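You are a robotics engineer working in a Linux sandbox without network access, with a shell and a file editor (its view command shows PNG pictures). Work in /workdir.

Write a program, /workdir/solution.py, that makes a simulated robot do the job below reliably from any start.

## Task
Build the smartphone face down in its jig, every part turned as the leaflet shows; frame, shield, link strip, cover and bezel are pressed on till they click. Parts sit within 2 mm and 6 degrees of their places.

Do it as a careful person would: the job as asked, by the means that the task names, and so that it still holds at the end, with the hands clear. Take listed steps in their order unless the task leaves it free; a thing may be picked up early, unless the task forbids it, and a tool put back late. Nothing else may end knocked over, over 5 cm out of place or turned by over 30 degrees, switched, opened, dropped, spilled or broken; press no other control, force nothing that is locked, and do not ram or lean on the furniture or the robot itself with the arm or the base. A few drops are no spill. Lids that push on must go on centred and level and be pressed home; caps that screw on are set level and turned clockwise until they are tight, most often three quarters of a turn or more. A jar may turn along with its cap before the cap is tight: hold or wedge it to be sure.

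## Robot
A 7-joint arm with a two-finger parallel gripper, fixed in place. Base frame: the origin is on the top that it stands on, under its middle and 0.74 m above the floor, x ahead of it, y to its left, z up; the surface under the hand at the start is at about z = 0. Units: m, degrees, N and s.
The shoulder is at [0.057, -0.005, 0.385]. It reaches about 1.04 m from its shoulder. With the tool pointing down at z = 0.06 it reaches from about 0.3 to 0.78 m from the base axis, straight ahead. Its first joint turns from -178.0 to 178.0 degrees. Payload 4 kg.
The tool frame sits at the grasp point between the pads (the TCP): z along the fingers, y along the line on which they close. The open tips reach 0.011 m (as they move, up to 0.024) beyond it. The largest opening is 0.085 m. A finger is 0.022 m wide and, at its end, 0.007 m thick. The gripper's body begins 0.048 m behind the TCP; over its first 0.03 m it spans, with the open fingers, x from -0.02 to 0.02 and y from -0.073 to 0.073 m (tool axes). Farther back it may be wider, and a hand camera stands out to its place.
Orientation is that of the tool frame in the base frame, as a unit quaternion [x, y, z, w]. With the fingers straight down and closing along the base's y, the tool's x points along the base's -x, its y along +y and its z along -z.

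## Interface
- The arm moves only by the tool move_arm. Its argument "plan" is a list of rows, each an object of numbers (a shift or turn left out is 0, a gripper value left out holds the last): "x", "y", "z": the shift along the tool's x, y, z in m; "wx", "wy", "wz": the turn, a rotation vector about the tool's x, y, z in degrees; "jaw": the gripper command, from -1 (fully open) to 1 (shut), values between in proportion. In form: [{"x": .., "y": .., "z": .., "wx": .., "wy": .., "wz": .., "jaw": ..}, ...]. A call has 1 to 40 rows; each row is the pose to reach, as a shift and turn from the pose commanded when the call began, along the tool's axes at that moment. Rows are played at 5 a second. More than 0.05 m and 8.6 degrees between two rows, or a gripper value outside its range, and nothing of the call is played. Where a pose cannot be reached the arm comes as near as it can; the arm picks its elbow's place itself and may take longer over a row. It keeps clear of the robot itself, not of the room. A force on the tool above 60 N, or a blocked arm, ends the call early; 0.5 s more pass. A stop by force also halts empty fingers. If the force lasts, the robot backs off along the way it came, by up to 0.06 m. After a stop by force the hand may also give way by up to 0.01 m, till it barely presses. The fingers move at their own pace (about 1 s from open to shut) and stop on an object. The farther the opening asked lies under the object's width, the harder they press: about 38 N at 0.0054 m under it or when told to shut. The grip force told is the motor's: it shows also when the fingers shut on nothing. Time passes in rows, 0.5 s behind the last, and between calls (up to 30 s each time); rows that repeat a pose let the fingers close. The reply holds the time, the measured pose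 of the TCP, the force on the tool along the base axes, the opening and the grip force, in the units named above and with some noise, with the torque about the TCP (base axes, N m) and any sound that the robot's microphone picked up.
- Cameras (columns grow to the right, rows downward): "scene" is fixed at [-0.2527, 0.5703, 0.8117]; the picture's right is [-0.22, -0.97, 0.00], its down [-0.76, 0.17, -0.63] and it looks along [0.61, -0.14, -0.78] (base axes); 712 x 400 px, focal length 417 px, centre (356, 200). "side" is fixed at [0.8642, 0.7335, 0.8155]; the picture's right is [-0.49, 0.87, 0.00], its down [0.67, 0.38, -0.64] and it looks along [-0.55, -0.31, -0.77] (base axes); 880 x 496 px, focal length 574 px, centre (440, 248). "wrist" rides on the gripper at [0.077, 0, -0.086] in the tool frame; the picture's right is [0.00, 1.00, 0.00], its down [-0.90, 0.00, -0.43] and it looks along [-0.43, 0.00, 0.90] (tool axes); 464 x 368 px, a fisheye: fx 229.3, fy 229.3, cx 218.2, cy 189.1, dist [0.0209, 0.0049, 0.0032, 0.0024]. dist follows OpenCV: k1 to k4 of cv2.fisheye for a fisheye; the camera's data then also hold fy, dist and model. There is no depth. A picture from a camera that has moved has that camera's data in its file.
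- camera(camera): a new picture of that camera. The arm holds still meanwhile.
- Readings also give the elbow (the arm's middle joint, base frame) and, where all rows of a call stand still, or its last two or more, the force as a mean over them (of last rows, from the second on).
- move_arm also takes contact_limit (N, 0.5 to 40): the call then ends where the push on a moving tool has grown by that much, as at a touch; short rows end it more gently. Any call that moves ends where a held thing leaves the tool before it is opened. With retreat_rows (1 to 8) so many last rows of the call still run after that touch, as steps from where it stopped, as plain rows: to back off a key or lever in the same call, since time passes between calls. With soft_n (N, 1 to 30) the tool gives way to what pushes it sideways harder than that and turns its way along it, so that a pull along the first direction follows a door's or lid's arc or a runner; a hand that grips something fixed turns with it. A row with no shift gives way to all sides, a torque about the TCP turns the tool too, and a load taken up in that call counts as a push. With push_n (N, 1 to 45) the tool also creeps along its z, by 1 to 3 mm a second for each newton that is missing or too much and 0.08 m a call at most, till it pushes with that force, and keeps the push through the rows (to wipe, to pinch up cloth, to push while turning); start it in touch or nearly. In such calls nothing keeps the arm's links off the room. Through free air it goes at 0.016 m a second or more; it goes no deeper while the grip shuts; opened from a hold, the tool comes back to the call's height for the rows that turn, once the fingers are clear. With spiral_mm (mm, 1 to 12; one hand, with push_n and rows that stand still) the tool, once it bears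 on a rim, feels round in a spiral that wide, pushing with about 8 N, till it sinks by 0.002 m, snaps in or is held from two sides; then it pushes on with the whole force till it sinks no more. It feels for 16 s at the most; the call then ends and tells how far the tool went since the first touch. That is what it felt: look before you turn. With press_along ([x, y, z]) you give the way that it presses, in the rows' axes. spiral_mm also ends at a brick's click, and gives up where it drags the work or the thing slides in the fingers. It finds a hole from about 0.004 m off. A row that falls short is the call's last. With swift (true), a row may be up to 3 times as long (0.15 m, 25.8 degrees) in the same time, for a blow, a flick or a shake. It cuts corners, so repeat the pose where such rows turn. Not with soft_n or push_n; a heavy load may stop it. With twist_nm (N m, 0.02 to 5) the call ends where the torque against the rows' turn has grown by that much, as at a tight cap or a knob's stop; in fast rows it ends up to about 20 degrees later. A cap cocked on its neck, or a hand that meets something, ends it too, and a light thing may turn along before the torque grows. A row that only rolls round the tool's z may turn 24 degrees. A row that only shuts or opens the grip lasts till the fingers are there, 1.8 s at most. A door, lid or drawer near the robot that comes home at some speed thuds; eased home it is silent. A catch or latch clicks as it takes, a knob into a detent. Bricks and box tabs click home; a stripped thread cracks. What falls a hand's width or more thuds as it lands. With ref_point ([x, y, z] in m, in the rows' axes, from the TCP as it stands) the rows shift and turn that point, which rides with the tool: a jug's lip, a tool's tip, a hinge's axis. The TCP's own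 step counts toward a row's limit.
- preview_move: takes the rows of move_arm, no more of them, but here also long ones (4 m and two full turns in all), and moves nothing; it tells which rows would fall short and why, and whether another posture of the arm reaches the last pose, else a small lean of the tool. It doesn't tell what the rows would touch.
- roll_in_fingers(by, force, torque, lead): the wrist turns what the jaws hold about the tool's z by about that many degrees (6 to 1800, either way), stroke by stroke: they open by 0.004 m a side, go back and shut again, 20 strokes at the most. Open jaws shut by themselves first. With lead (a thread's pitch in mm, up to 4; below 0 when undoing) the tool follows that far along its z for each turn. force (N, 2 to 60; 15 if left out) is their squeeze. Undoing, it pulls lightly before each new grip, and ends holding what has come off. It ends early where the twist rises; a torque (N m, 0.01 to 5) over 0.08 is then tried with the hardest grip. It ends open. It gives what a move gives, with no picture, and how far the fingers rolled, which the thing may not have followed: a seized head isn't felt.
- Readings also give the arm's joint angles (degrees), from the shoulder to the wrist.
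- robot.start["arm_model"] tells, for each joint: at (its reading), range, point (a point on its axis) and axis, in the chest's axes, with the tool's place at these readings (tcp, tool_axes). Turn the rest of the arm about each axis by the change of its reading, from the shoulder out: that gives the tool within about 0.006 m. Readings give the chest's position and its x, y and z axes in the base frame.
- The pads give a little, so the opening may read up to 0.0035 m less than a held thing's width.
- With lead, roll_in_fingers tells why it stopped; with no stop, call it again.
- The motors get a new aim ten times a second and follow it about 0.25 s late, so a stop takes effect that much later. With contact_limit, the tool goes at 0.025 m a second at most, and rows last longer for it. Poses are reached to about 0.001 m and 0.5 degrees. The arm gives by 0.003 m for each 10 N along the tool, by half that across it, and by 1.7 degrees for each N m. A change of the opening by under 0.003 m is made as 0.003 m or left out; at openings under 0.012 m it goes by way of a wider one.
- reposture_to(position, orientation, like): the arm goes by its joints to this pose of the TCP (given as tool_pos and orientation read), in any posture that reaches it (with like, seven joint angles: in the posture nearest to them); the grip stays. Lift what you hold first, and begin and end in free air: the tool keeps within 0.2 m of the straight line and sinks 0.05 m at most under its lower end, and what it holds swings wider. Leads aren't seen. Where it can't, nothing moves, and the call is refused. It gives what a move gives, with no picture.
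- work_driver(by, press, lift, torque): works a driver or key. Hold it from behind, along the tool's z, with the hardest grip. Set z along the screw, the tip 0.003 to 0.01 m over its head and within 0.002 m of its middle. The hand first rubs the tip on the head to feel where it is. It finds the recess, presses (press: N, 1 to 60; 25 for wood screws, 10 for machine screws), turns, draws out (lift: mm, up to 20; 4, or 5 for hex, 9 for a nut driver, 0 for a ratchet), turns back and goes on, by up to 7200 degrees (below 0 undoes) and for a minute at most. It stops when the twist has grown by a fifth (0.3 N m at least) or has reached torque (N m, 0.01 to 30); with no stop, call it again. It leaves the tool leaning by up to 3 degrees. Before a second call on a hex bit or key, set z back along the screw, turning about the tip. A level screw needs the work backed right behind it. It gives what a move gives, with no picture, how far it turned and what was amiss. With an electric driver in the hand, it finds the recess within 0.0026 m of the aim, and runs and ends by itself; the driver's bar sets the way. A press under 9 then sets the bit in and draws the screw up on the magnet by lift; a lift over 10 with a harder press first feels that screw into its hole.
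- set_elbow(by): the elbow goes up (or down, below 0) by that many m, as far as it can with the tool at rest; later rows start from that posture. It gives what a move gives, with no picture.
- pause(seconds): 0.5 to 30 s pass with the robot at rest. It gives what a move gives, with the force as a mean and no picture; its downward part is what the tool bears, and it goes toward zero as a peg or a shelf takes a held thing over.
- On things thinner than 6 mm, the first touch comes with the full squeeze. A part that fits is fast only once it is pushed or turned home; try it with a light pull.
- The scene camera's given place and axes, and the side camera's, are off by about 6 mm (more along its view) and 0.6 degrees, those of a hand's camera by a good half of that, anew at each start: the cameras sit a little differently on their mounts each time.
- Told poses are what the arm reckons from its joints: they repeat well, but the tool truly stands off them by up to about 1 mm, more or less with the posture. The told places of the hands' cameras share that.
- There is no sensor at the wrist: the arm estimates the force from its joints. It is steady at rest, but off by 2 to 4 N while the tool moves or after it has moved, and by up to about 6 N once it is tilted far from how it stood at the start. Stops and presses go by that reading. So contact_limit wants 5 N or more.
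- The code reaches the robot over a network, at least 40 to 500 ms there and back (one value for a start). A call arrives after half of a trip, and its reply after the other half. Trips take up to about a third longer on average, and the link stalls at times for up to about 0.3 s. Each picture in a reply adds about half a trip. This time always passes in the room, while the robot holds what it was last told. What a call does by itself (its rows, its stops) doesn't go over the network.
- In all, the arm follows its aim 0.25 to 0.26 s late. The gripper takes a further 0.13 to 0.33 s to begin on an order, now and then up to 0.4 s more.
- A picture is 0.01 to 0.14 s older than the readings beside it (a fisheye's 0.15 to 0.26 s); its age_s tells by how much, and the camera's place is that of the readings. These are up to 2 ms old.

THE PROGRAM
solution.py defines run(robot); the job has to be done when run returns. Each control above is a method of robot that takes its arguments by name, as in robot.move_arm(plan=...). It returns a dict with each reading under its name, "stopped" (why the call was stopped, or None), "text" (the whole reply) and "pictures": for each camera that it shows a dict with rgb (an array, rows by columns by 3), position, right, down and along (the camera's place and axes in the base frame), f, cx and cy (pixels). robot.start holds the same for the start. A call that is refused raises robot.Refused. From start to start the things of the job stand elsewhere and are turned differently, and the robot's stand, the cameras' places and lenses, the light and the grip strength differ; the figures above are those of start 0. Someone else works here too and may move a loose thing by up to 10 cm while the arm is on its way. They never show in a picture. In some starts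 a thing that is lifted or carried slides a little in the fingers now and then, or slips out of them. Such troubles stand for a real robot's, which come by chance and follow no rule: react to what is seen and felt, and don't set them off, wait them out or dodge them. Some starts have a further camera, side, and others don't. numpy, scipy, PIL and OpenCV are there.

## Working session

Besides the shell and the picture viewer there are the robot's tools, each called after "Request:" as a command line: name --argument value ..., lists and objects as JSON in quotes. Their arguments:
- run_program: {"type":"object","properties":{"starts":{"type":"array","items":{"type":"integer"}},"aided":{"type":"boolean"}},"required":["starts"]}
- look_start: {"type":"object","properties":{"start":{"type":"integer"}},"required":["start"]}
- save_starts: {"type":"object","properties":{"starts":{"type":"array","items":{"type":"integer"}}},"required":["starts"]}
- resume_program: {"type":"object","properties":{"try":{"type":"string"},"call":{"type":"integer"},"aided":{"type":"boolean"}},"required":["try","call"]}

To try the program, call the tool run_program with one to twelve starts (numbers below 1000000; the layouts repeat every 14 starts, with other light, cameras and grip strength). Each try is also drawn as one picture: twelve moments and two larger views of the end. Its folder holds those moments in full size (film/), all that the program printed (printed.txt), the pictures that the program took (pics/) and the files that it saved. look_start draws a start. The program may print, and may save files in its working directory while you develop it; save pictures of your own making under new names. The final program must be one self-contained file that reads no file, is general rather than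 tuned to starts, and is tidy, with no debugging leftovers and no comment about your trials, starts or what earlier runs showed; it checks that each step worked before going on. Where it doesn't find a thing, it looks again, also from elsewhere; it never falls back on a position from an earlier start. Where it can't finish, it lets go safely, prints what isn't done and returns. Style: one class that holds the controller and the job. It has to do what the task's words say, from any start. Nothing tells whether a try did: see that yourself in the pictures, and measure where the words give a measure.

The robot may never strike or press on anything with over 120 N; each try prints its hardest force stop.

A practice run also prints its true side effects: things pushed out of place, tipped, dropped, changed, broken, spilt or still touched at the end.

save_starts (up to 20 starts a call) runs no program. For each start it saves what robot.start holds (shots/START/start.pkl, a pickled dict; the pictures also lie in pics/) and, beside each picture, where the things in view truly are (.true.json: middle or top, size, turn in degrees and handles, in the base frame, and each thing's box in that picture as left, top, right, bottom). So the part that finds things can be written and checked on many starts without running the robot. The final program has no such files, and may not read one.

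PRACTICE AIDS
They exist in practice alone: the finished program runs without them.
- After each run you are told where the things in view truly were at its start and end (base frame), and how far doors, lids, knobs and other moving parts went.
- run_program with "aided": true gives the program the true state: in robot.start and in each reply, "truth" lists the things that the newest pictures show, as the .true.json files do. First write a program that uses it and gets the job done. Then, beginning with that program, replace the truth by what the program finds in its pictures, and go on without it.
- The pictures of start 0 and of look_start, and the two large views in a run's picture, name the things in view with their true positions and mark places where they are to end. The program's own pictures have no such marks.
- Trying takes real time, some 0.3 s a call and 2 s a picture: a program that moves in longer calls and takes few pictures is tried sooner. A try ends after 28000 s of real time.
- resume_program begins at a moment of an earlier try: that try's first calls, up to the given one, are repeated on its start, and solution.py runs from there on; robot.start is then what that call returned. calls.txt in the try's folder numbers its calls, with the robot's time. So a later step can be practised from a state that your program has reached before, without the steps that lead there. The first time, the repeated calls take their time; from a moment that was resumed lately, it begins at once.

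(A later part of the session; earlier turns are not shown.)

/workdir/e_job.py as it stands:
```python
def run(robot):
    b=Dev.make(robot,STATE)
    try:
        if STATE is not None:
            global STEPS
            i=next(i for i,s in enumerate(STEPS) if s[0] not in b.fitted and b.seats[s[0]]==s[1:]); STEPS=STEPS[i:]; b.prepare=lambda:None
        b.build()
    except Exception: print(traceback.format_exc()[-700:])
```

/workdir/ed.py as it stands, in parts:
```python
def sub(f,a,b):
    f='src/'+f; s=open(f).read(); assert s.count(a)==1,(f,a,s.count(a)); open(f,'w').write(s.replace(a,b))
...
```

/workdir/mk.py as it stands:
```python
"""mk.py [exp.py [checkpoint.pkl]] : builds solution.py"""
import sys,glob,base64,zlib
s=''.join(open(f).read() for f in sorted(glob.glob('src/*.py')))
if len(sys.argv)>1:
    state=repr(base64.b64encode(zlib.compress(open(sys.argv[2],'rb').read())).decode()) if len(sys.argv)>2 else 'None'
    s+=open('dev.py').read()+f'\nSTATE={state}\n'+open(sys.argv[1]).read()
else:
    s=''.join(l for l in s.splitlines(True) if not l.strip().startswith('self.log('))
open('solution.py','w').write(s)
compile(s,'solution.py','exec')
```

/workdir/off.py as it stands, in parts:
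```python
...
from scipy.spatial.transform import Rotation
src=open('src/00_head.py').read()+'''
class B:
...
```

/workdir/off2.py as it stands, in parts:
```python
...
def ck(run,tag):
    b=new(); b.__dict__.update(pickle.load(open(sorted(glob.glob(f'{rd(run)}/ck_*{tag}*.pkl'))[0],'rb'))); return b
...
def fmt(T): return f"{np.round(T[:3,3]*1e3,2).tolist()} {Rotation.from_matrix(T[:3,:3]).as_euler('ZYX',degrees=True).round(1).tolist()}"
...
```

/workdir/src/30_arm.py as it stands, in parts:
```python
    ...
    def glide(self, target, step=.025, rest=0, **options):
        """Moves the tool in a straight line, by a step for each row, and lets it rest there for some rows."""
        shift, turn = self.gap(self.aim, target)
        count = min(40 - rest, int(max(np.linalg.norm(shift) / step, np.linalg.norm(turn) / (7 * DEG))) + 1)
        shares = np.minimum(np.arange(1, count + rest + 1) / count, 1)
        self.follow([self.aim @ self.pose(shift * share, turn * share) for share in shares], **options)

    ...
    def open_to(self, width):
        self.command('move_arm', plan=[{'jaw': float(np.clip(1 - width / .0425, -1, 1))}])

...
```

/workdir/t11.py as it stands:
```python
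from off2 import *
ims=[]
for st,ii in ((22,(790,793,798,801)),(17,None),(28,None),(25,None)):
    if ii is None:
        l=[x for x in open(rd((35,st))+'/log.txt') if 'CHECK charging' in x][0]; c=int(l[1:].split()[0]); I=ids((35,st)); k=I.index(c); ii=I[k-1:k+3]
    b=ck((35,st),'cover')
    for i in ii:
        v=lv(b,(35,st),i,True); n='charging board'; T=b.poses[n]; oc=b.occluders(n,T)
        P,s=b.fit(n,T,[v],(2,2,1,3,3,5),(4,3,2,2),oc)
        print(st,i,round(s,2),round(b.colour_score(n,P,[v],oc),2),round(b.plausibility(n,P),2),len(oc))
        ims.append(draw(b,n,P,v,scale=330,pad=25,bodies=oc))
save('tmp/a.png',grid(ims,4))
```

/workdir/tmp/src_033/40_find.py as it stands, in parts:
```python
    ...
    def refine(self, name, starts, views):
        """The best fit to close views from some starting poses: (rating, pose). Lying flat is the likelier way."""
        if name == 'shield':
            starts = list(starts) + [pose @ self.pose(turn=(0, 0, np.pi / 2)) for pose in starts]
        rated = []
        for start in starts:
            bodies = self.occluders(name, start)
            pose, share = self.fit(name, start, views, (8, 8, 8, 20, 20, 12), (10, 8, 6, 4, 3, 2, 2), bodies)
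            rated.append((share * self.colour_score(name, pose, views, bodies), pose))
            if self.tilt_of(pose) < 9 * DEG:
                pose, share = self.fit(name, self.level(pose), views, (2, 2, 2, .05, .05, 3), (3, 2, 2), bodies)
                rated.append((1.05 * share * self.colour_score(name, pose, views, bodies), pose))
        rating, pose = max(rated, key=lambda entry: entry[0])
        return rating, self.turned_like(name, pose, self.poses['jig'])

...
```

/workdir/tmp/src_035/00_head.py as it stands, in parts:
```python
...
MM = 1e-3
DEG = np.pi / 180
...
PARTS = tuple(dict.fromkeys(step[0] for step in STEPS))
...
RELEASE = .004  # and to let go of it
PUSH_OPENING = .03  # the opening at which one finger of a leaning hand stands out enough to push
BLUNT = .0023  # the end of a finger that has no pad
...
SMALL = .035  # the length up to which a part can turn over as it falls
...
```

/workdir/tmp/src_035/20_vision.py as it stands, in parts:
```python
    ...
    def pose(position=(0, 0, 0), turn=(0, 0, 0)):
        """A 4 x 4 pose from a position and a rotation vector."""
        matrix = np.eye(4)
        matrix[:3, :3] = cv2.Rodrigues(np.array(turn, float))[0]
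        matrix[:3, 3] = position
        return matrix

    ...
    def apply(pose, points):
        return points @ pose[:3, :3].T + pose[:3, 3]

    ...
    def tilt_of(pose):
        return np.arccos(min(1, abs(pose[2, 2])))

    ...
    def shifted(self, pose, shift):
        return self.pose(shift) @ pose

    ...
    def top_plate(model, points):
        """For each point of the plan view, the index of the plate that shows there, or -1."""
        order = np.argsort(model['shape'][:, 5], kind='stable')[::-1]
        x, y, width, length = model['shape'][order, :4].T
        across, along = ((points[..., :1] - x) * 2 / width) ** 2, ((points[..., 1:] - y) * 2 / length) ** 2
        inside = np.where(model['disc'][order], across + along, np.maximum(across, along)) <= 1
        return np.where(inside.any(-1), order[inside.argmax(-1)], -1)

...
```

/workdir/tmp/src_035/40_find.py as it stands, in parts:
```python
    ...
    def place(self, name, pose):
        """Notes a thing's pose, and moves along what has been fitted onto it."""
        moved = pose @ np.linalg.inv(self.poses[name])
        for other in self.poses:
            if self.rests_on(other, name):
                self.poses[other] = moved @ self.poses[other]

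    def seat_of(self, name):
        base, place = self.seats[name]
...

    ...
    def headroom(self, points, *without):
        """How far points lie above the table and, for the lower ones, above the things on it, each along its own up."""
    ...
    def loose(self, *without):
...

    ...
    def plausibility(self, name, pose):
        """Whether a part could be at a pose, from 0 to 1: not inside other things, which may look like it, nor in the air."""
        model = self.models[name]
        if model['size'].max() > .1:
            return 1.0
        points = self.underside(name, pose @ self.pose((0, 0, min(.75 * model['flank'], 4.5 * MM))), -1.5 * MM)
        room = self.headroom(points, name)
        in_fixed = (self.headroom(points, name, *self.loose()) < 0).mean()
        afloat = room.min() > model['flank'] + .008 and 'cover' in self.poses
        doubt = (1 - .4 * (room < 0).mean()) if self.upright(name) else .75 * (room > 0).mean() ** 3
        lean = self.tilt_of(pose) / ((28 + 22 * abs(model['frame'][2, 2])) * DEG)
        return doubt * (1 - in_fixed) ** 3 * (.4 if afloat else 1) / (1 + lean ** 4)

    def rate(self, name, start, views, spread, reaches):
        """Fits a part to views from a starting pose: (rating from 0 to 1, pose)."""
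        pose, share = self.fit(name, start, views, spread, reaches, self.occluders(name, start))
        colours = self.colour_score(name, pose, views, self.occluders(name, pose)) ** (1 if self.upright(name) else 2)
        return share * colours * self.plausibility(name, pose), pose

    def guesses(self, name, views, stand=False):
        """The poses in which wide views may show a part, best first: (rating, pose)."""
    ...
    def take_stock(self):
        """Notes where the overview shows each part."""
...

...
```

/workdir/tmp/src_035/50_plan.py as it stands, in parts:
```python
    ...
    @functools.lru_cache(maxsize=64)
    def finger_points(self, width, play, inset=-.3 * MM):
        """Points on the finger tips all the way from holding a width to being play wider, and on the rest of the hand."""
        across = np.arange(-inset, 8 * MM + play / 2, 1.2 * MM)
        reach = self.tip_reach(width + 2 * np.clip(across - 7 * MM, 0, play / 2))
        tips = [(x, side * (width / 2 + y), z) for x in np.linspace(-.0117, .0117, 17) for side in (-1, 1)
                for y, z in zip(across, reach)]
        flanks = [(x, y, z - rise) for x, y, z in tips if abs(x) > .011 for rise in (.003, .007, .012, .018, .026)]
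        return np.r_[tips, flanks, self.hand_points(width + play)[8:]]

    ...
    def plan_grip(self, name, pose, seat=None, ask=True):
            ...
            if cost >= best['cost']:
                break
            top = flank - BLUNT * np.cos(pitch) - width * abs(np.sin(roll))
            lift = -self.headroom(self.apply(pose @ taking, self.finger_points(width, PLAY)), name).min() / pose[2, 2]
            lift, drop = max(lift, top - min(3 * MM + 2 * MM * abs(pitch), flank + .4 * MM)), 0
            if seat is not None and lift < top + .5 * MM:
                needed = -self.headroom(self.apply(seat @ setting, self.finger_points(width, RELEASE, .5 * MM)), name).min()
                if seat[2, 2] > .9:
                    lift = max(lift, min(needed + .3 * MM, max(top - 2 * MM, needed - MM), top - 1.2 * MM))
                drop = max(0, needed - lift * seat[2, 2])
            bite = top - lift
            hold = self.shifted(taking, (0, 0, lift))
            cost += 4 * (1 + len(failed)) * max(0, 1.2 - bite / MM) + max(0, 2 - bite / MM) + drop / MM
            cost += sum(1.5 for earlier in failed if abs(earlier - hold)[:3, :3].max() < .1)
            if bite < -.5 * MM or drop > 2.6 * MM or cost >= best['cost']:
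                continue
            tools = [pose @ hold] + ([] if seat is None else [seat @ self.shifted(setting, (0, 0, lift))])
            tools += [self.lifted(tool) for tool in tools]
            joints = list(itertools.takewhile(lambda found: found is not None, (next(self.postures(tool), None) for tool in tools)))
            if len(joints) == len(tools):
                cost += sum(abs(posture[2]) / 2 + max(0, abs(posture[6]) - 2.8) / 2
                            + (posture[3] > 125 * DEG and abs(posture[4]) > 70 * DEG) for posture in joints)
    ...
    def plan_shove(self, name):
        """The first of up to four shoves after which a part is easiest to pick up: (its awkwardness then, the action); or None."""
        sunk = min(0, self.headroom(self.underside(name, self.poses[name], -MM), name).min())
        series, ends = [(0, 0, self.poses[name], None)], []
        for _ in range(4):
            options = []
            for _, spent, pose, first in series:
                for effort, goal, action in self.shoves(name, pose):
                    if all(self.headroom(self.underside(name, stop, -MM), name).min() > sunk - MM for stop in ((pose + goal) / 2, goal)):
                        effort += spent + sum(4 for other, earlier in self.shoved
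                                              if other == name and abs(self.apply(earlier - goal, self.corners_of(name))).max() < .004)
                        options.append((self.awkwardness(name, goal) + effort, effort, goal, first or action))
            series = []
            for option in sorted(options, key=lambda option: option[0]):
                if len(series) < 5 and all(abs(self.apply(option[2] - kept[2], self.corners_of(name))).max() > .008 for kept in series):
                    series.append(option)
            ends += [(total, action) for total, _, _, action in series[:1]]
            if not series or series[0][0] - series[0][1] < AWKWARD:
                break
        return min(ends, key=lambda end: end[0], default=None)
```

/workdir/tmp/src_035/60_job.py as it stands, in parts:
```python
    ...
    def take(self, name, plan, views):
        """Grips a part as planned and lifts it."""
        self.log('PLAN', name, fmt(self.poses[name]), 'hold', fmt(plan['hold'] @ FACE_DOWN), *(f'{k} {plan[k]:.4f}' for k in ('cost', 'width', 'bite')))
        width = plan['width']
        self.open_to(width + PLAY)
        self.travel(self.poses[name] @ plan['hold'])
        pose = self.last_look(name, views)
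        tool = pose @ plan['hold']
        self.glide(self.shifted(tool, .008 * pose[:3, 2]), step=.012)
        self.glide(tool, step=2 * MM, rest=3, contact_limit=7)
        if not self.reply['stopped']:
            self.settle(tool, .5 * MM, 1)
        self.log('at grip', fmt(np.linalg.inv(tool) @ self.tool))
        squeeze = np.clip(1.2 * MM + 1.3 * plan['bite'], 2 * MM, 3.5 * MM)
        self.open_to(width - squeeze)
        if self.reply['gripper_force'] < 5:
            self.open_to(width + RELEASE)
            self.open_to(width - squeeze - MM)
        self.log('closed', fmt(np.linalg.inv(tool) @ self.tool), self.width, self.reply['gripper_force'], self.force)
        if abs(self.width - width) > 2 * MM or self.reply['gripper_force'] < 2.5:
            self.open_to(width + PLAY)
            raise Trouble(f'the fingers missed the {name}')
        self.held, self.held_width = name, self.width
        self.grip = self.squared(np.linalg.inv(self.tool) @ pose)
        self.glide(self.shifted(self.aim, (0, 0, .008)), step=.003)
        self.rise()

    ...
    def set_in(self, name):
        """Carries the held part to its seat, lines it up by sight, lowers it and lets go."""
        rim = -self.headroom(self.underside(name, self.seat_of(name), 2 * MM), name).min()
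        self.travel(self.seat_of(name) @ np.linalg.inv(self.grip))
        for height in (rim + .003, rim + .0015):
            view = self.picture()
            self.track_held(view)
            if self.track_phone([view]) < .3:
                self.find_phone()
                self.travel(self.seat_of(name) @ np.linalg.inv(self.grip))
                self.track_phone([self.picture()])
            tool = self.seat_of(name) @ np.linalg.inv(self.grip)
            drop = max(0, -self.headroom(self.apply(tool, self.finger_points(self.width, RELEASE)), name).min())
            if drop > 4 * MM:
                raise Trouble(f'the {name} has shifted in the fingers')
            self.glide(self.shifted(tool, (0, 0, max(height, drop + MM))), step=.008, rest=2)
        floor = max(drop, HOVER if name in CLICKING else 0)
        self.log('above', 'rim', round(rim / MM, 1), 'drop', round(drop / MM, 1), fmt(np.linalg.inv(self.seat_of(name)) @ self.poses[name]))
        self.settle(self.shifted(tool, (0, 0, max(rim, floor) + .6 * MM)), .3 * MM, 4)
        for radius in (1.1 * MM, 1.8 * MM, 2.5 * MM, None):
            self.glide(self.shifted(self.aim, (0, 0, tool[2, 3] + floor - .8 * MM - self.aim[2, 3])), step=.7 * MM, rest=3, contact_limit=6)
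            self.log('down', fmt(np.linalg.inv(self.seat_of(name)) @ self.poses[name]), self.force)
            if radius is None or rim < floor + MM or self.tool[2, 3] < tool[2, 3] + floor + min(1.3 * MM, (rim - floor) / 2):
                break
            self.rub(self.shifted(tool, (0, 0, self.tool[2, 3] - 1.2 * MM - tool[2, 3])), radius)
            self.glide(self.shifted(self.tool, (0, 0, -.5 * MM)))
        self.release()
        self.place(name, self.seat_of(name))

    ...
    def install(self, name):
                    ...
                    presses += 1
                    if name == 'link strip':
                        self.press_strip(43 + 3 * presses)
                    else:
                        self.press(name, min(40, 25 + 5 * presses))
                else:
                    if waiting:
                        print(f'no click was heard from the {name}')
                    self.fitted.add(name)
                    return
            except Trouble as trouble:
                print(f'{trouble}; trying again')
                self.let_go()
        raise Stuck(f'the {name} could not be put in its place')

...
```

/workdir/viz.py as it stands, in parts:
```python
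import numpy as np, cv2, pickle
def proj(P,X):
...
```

```bash
cd /workdir; cat > p40.py <<'E'
from ed import *
P='src/50_plan.py'; J='src/60_job.py'; F='src/40_find.py'; H='src/00_head.py'
sub(P,'''    def finger_points(self, width, play, inset=-.3 * MM):
''','''    def finger_points(self, width, play, inset=-.3 * MM, half=.0117):
''')
sub(P,'''for x in np.linspace(-.0117, .0117, 17) for side''','''for x in np.linspace(-half, half, 17) for side''')
sub(P,'''if abs(x) > .011 for rise''','''if abs(x) == half for rise''')
sub(P,'''                    lift = max(lift, min(needed + .3 * MM, max(top - 2 * MM, needed - MM), top - 1.2 * MM))
''','''                    wanted = min(needed + .3 * MM, max(top - 2 * MM, needed - MM), top - (1.6 + .3 * len(failed)) * MM)
                    lift = max(lift, wanted, needed - 2.5 * MM)
''')
sub(P,'''            cost += 4 * (1 + len(failed)) * max(0, 1.2 - bite / MM) + max(0, 2 - bite / MM) + drop / MM
''','''            firmness = bite / MM + np.interp(abs(pitch) / DEG, *PITCH_BITE)
            cost += 4 * (1 + len(failed)) * max(0, 1.2 - firmness) + max(0, 2 - bite / MM) + drop / MM
''')
sub(H,'''PUSH_OPENING =''','''SQUEEZE = .0035  # how much narrower they are told to be while they hold it
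PUSH_OPENING =''')
sub(H,'''HOVER =''','''PITCH_BITE = (0, 10, 20, 60), (0, .8, .6, -1.1)  # what a pitch of the hand (degrees) adds to a shallow grip's worth (mm)
HOVER =''')
sub(J,'''        tool = pose @ plan['hold']
        self.glide(self.shifted(tool, .008 * pose[:3, 2]), step=.012)''','''        tool = self.shifted(pose @ plan['hold'], (0, 0, -np.clip(2.4 * MM - 2 * plan['bite'], 0, 1.2 * MM)))
        self.glide(self.shifted(tool, .008 * pose[:3, 2]), step=.012)''')
sub(J,'''        squeeze = np.clip(1.2 * MM + 1.3 * plan['bite'], 2 * MM, 3.5 * MM)
        self.open_to(width - squeeze)
''','''        self.open_to(width - SQUEEZE)
''')
sub(J,'''self.open_to(width - squeeze - MM)''','''self.open_to(width - SQUEEZE - MM)''')
sub(J,'''            drop = max(0, -self.headroom(self.apply(tool, self.finger_points(self.width, RELEASE)), name).min())
            if drop > 4 * MM:''','''            drop = max(0, -self.headroom(self.apply(tool, self.finger_points(self.width, RELEASE, half=.0105)), name).min())
            if drop > 5 * MM:''')
sub(J,'''rim < floor + MM or''','''rim < floor + .8 * MM or''')
sub(F,'''        room = self.headroom(points, name)
        in_fixed = (self.headroom(points, name, *self.loose()) < 0).mean()
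''','''        bridging = self.fitted & {'link strip'}
        room = self.headroom(points, name, *bridging)
        in_fixed = (self.headroom(points, name, *bridging, *self.loose()) < 0).mean()
''')
sub(F,'''        lean = self.tilt_of(pose) / ((28''','''        if name == 'shield':
            doubt *= 1 - .8 * self.share_over('orange', points)
        lean = self.tilt_of(pose) / ((28''')
sub(F,'''    def rate(self, name, start''','''    def share_over(self, colour, points):
        """The share of the points that lie over a loose part where that has some colour."""
        over = np.zeros(len(points), bool)
        for name in self.loose():
            plates = self.top_plate(self.models[name], self.apply(np.linalg.inv(self.poses[name]), points)[:, :2])
            over |= np.array(self.models[name]['colours'] + [''])[plates] == colour
        return over.mean()

    def rate(self, name, start''')
sub(J,'''                    self.fitted.add(name)
                    return''','''                    if self.seats[name][0] == 'main board':
                        self.place(name, self.seat_of(name))
                    self.fitted.add(name)
                    return''')
sub(P,'''                if len(series) < 5 and all''','''                if len(series) < (2 if self.models[name]['size'].max() < SMALL else 5) and all''')
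E
cat ed.py; python3 p40.py; python3 t11.py; cat t8.py; cat t7.py
```

```text
def sub(f,a,b):
    f='src/'+f; s=open(f).read(); assert s.count(a)==1,(f,a,s.count(a)); open(f,'w').write(s.replace(a,b))
def between(f,a,b,new):
    f='src/'+f; s=open(f).read(); i=s.index(a); j=s.index(b,i) if b else len(s); open(f,'w').write(s[:i]+new+s[j:])
22 790 0.62 0.49 0.42 7
22 793 0.69 0.44 0.45 7
22 798 0.69 0.66 0.38 7
22 801 0.92 0.66 0.28 7
17 789 0.74 0.43 0.45 7
17 792 0.88 0.76 0.45 7
17 797 0.8 0.54 0.28 7
17 800 0.93 0.65 0.28 7
28 801 0.51 0.28 1.0 7
28 804 0.34 0.19 1.0 7
28 809 0.91 0.77 0.45 7
28 812 0.89 0.71 0.45 7
25 797 0.57 0.29 1.0 7
25 800 0.43 0.18 0.8 7
25 805 0.81 0.83 0.45 7
25 808 0.95 0.71 0.45 7
"""greedy planning from true poses"""
from off2 import *
def scene(s):
    b=new(s); T=truth(s)
    def P(t,z=None,h=0): return b.pose((t['centre'][0],t['centre'][1],t['foot_top_z'][0] if z is None else z),(0,0,t['yaw']*DEG))
    b.poses['cover']=P(T['cover'],.004); b.poses['large tray']=b.poses['cover']@b.pose((.092,0,-.004))
    mb=P(T['main board'],.011); b.poses['small tray']=mb@b.pose((.005,-.062,-.011))
    b.poses['jig']=P(T['jig'],0) if 'jig' in T else {0:b.pose((.34,.355,0),(0,0,np.pi)),8:b.pose((.491,.011,0),(0,0,135*DEG))}[s]
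    b.leaflet=b.poses['jig']@b.pose((0,.17,0))@b.pose(turn=(62*DEG,0,0))@b.pose((0,LEAFLET[1],0))
    for n in PARTS:
        if n in T and n!='cover':
            b.poses[n]=P(T[n]); 
            if n in('display','frame'): b.poses[n][2,3]=max(b.poses[n][2,3],T[n]['centre'][2]-.0025)
    for n in PARTS: b.poses.setdefault(n,b.stand_of(n) if n in STANDS else None)
    return b
def show(p): return p and f"hold {fmt(p['hold']@FACE_DOWN)} "+' '.join(f'{k} {p[k]:.4f}' for k in ('cost','width','bite'))
if __name__=='__main__':
  for s in map(int,sys.argv[1:]):
    b=scene(s); print('=== layout',s)
    class Done(Exception): pass
    b.log=lambda *a: print('     ',*a)
    def slide(name,goal,*a): print('   slide',fmt(np.linalg.inv(b.poses[name])@goal)); b.shoved.append((name,goal)); b.place(name,goal)
    def push(name,goal,start,finish): print('   push',fmt(np.linalg.inv(b.poses[name])@goal),fmt(np.linalg.inv(b.poses[name])@start@FACE_DOWN)); b.shoved.append((name,goal)); b.place(name,goal)
    b.slide,b.push=slide,push
    def take(name,plan,views): print('   take',name,show(plan)); b.held=name
    def set_down(spot): print('   down',fmt(spot)); b.place(b.held,spot); b.held=None
    def set_in(name): b.held=None; raise Done
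    b.take,b.set_down,b.set_in,b.locate=take,set_down,set_in,lambda n:[]
    for name,base,place in STEPS:
        b.seats[name]=base,place; b.fitted.discard(name)
        if name in ('display','frame','cover'):
            t=time.time(); print(' ',name)
            try:
                for k in range(10): b.bring(name,[])
            except Done: pass
            except Trouble as e: print('   ',e)
            print('    time',round(time.time()-t,1))
        b.place(name,b.seat_of(name)); b.fitted.add(name)
from off2 import *
import re
def cases(run,name):
    out=[]
    for l in open(rd(run)+'/log.txt'):
        m=re.match(r'\[(\d+) t[\d.]+\] RATING '+name+r' ([\d.]+) (\[.*?\]) (\[.*?\])',l)
        if m:
            i=int(m[1]); I=[k for k in ids(run) if k<=i][-2:]
            T=np.eye(4); T[:3,3]=np.array(eval(m[3]))*MM; T[:3,:3]=Rotation.from_euler('ZYX',eval(m[4]),degrees=True).as_matrix()
            out.append((I,float(m[2]),T))
    return out
def load(run,I):
    b=ck(run,'display'); V=[lv(b,run,i,True) for i in I]; return b,V
def breakdown(b,name,pose,views,bodies):
    model=b.models[name]
    grid = np.stack(np.meshgrid(*[np.linspace(-.46, .46, 31) * side for side in model['size'][:2]]), -1).reshape(-1, 2)
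    plates = b.top_plate(model, grid)
    points = b.apply(pose, np.c_[grid, model['shape'][plates, 5] + .1 * MM])[plates >= 0]
    colours = np.array(model['colours'])[plates[plates >= 0]]
    s=''
    for c in sorted(set(colours)):
        R=[]
        for v in views:
            px,seen=b.project(v,points); seen&=~b.hidden(points,b.eye_of(v)[:3,3],list(bodies)+[v['hand']]); R.append(b.sample(v,px[None])[0][seen&(colours==c)])
        R=np.vstack(R)
        if len(R): s+=f' {c}:{b.likeness(R,c).mean():.2f}{np.median(R,0).astype(int).tolist()}'
    return s
if __name__=='__main__':
  ims=[]
  for name,runs in (('bezel',[(33,9),(33,6),(33,8)]),('gold camera',[(33,5),(33,9)]),('charging board',[(33,5),(33,9)]),('main board',[(33,8)])):
    for run in runs:
        C=cases(run,name)
        for I,r,T in ([c for c in C if c[1]>.2][:1]+[c for c in C if c[1]>.2][-1:] if name!='main board' else [c for c in C if c[1]>.2][-5::2]):
            b,V=load(run,I); b.place(name,T); bod=b.occluders(name,T)
            _,sh=b.fit(name,T,V,(2,2,2,3,3,3),(2,2),bod)
            print(name,run,I,r,'share %.2f'%sh,breakdown(b,name,T,V,bod))
            ims.append(draw(b,name,T,V[0],300,8,bod))
  save('tmp/a.png',grid(ims,6))Traceback (most recent call last):
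  File "/workdir/p40.py", line 3, in <module>
    sub(P,'''    def finger_points(self, width, play, inset=-.3 * MM):
    ~~~^^^^^^^^^^^^^^^^^^^^^^^^^^^^^^^^^^^^^^^^^^^^^^^^^^^^^^^^^^^^^^^
    ''','''    def finger_points(self, width, play, inset=-.3 * MM, half=.0117):
    ^^^^^^^^^^^^^^^^^^^^^^^^^^^^^^^^^^^^^^^^^^^^^^^^^^^^^^^^^^^^^^^^^^^^^^^^^^^^
    ''')
    ^^^^
  File "/workdir/ed.py", line 2, in sub
    f='src/'+f; s=open(f).read(); assert s.count(a)==1,(f,a,s.count(a)); open(f,'w').write(s.replace(a,b))
                  ~~~~^^^
FileNotFoundError: [Errno 2] No such file or directory: 'src/src/50_plan.py'
```

```bash
cd /workdir; sed -i "s#'src/#'#g" p40.py; python3 p40.py && python3 t11.py | head -8; (time python3 t8.py 0 2 6 9 10 12) 2>&1 | grep -v "carry" | cut -c1-170
```

```text
22 790 0.62 0.49 1.0 7
22 793 0.69 0.44 1.0 7
22 798 0.69 0.66 1.0 7
22 801 0.92 0.66 1.0 7
17 789 0.74 0.43 1.0 7
17 792 0.88 0.76 1.0 7
17 797 0.8 0.54 1.0 7
17 800 0.93 0.65 1.0 7
=== layout 0
  display
   slide [-23.03, 3.19, 0.0] [-0.0, 0.0, 0.0]
   take display hold [0.0, 0.0, 16.52] [90.0, 0.0, 0.0] cost 0.1752 width 0.0600 bite 0.0030
    time 3.6
  frame
   take frame hold [-0.0, -25.2, 17.42] [90.0, 0.0, 0.0] cost 2.5503 width 0.0600 bite 0.0016
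    time 0.1
  cover
   take cover hold [0.0, 12.6, 22.52] [90.0, 0.0, 0.0] cost 0.2675 width 0.0600 bite 0.0030
    time 0.0
=== layout 2
  display
   take display hold [-0.0, -2.53, 20.57] [90.0, 10.0, 0.0] cost 2.3057 width 0.0600 bite 0.0006
    time 0.4
  frame
   slide [45.69, 8.64, 0.0] [0.0, 0.0, 0.0]
   take frame hold [1.8, -2.53, 15.79] [91.1, 9.9, 6.1] cost 8.4836 width 0.0600 bite 0.0016
   down [698.28, -245.23, 11.0] [149.0, 0.0, 0.0]
   take frame hold [0.0, 0.0, 17.42] [90.0, 0.0, 0.0] cost 1.9404 width 0.0600 bite 0.0016
    time 2.3
  cover
   push [28.39, -0.09, 0.0] [-3.0, 0.0, 0.0] [-39.89, 40.27, 35.0] [-89.0, -2.8, -39.9]
   push [-17.75, 2.31, 0.0] [-14.8, 0.0, 0.0] [32.58, -57.91, 35.62] [-87.8, -7.9, -31.1]
   slide [0.72, 9.27, 0.0] [0.0, 0.0, 0.0]
   push [-11.53, 0.97, 0.0] [-9.6, 0.0, 0.0] [31.35, -54.2, 35.37] [-86.2, -14.9, -28.7]
   push [9.16, -0.01, 0.0] [-1.0, 0.0, 0.0] [-44.62, 46.93, 35.36] [-86.1, -15.5, -28.3]
   push [-5.78, 0.24, 0.0] [-4.8, 0.0, 0.0] [29.81, -51.8, 35.09] [-85.5, -19.7, -25.8]
   take cover hold [1.03, 39.99, 23.81] [92.5, 39.9, 3.9] cost 8.6617 width 0.0600 bite 0.0033
   down [737.71, -268.92, 11.0] [59.0, 0.0, 0.0]
   take cover hold [0.0, 25.2, 22.52] [90.0, 0.0, 0.0] cost 1.0959 width 0.0600 bite 0.0030
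    time 17.6
=== layout 6
  display
   take display hold [0.0, 0.0, 16.52] [-90.0, 0.0, 0.0] cost 0.4680 width 0.0600 bite 0.0030
    time 0.4
  frame
   take frame hold [0.0, 12.6, 17.42] [90.0, 0.0, 0.0] cost 2.3195 width 0.0600 bite 0.0016
    time 0.1
  cover
   take cover hold [0.0, 7.94, 24.59] [90.0, 20.0, 0.0] cost 2.1874 width 0.0600 bite 0.0037
    time 0.1
=== layout 9
  display
   take display hold [-0.0, -4.66, 18.89] [90.0, 20.0, 0.0] cost 4.0105 width 0.0600 bite 0.0034
    time 0.7
  frame
   take frame hold [-0.0, -10.07, 19.08] [-90.0, 10.0, 0.0] cost 3.1371 width 0.0600 bite 0.0016
    time 0.3
  cover
   take cover hold [0.0, 0.0, 22.52] [-90.0, 0.0, 0.0] cost 0.1083 width 0.0600 bite 0.0030
    time 0.0
=== layout 10
  display
   take display hold [0.0, 0.0, 16.52] [-90.0, 0.0, 0.0] cost 0.0504 width 0.0600 bite 0.0030
    time 0.3
  frame
   take frame hold [-0.0, -12.6, 17.42] [-90.0, 0.0, 0.0] cost 2.3165 width 0.0600 bite 0.0016
    time 0.1
  cover
   take cover hold [1.01, 7.94, 23.56] [91.1, 20.0, 3.2] cost 4.5389 width 0.0600 bite 0.0031
    time 0.1
=== layout 12
  display
   take display hold [0.0, 0.0, 16.52] [90.0, 0.0, 0.0] cost 0.1195 width 0.0600 bite 0.0030
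    time 0.3
  frame
   take frame hold [-0.0, -29.86, 20.19] [90.0, 20.0, 0.0] cost 3.9577 width 0.0600 bite 0.0016
    time 0.2
  cover
   push [18.32, -0.04, 0.0] [-1.9, 0.0, 0.0] [-47.17, 42.82, 33.72] [-88.4, -8.2, -22.6]
   take cover hold [1.04, 11.33, 24.02] [91.7, 30.0, 3.5] cost 4.7521 width 0.0600 bite 0.0032
    time 1.6

real	0m29.158s
user	0m29.049s
sys	0m0.091s
```

```bash
cd /workdir; cat > t12.py <<'E'
from off2 import *
for st in map(int,sys.argv[2:]):
    b=ck((int(sys.argv[1]),st),'display'); old=dict(b.poses)
    for n in PARTS: b.poses.pop(n)
    b.take_stock()
    print(st,[(n,fmt(old[n]),fmt(b.poses[n])) for n in PARTS if np.linalg.norm((old[n]-b.poses[n])[:2,3])>.005])
    if st==104: print([(round(r,2),fmt(p)) for r,p in b.guesses('shield',b.overview,True)[:3]])
E
python3 t12.py 35 104 15 25; python3 mk.py e_job.py; rm -rf tmp/src_037; cp -r src tmp/src_037
```

```text
104 [('shield', '[490.44, 433.25, 17.6] [149.4, -1.2, -4.5]', '[204.74, 267.83, 6.58] [-127.2, 3.4, 20.3]')]
[(np.float64(0.73), '[204.74, 267.83, 6.58] [52.8, -3.4, -20.3]'), (np.float64(0.29), '[490.44, 433.25, 17.6] [149.4, -1.2, -4.5]'), (np.float64(0.08), '[30.63, 334.88, 10.16] [166.2, -0.7, 2.8]')]
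15 []
25 []
```

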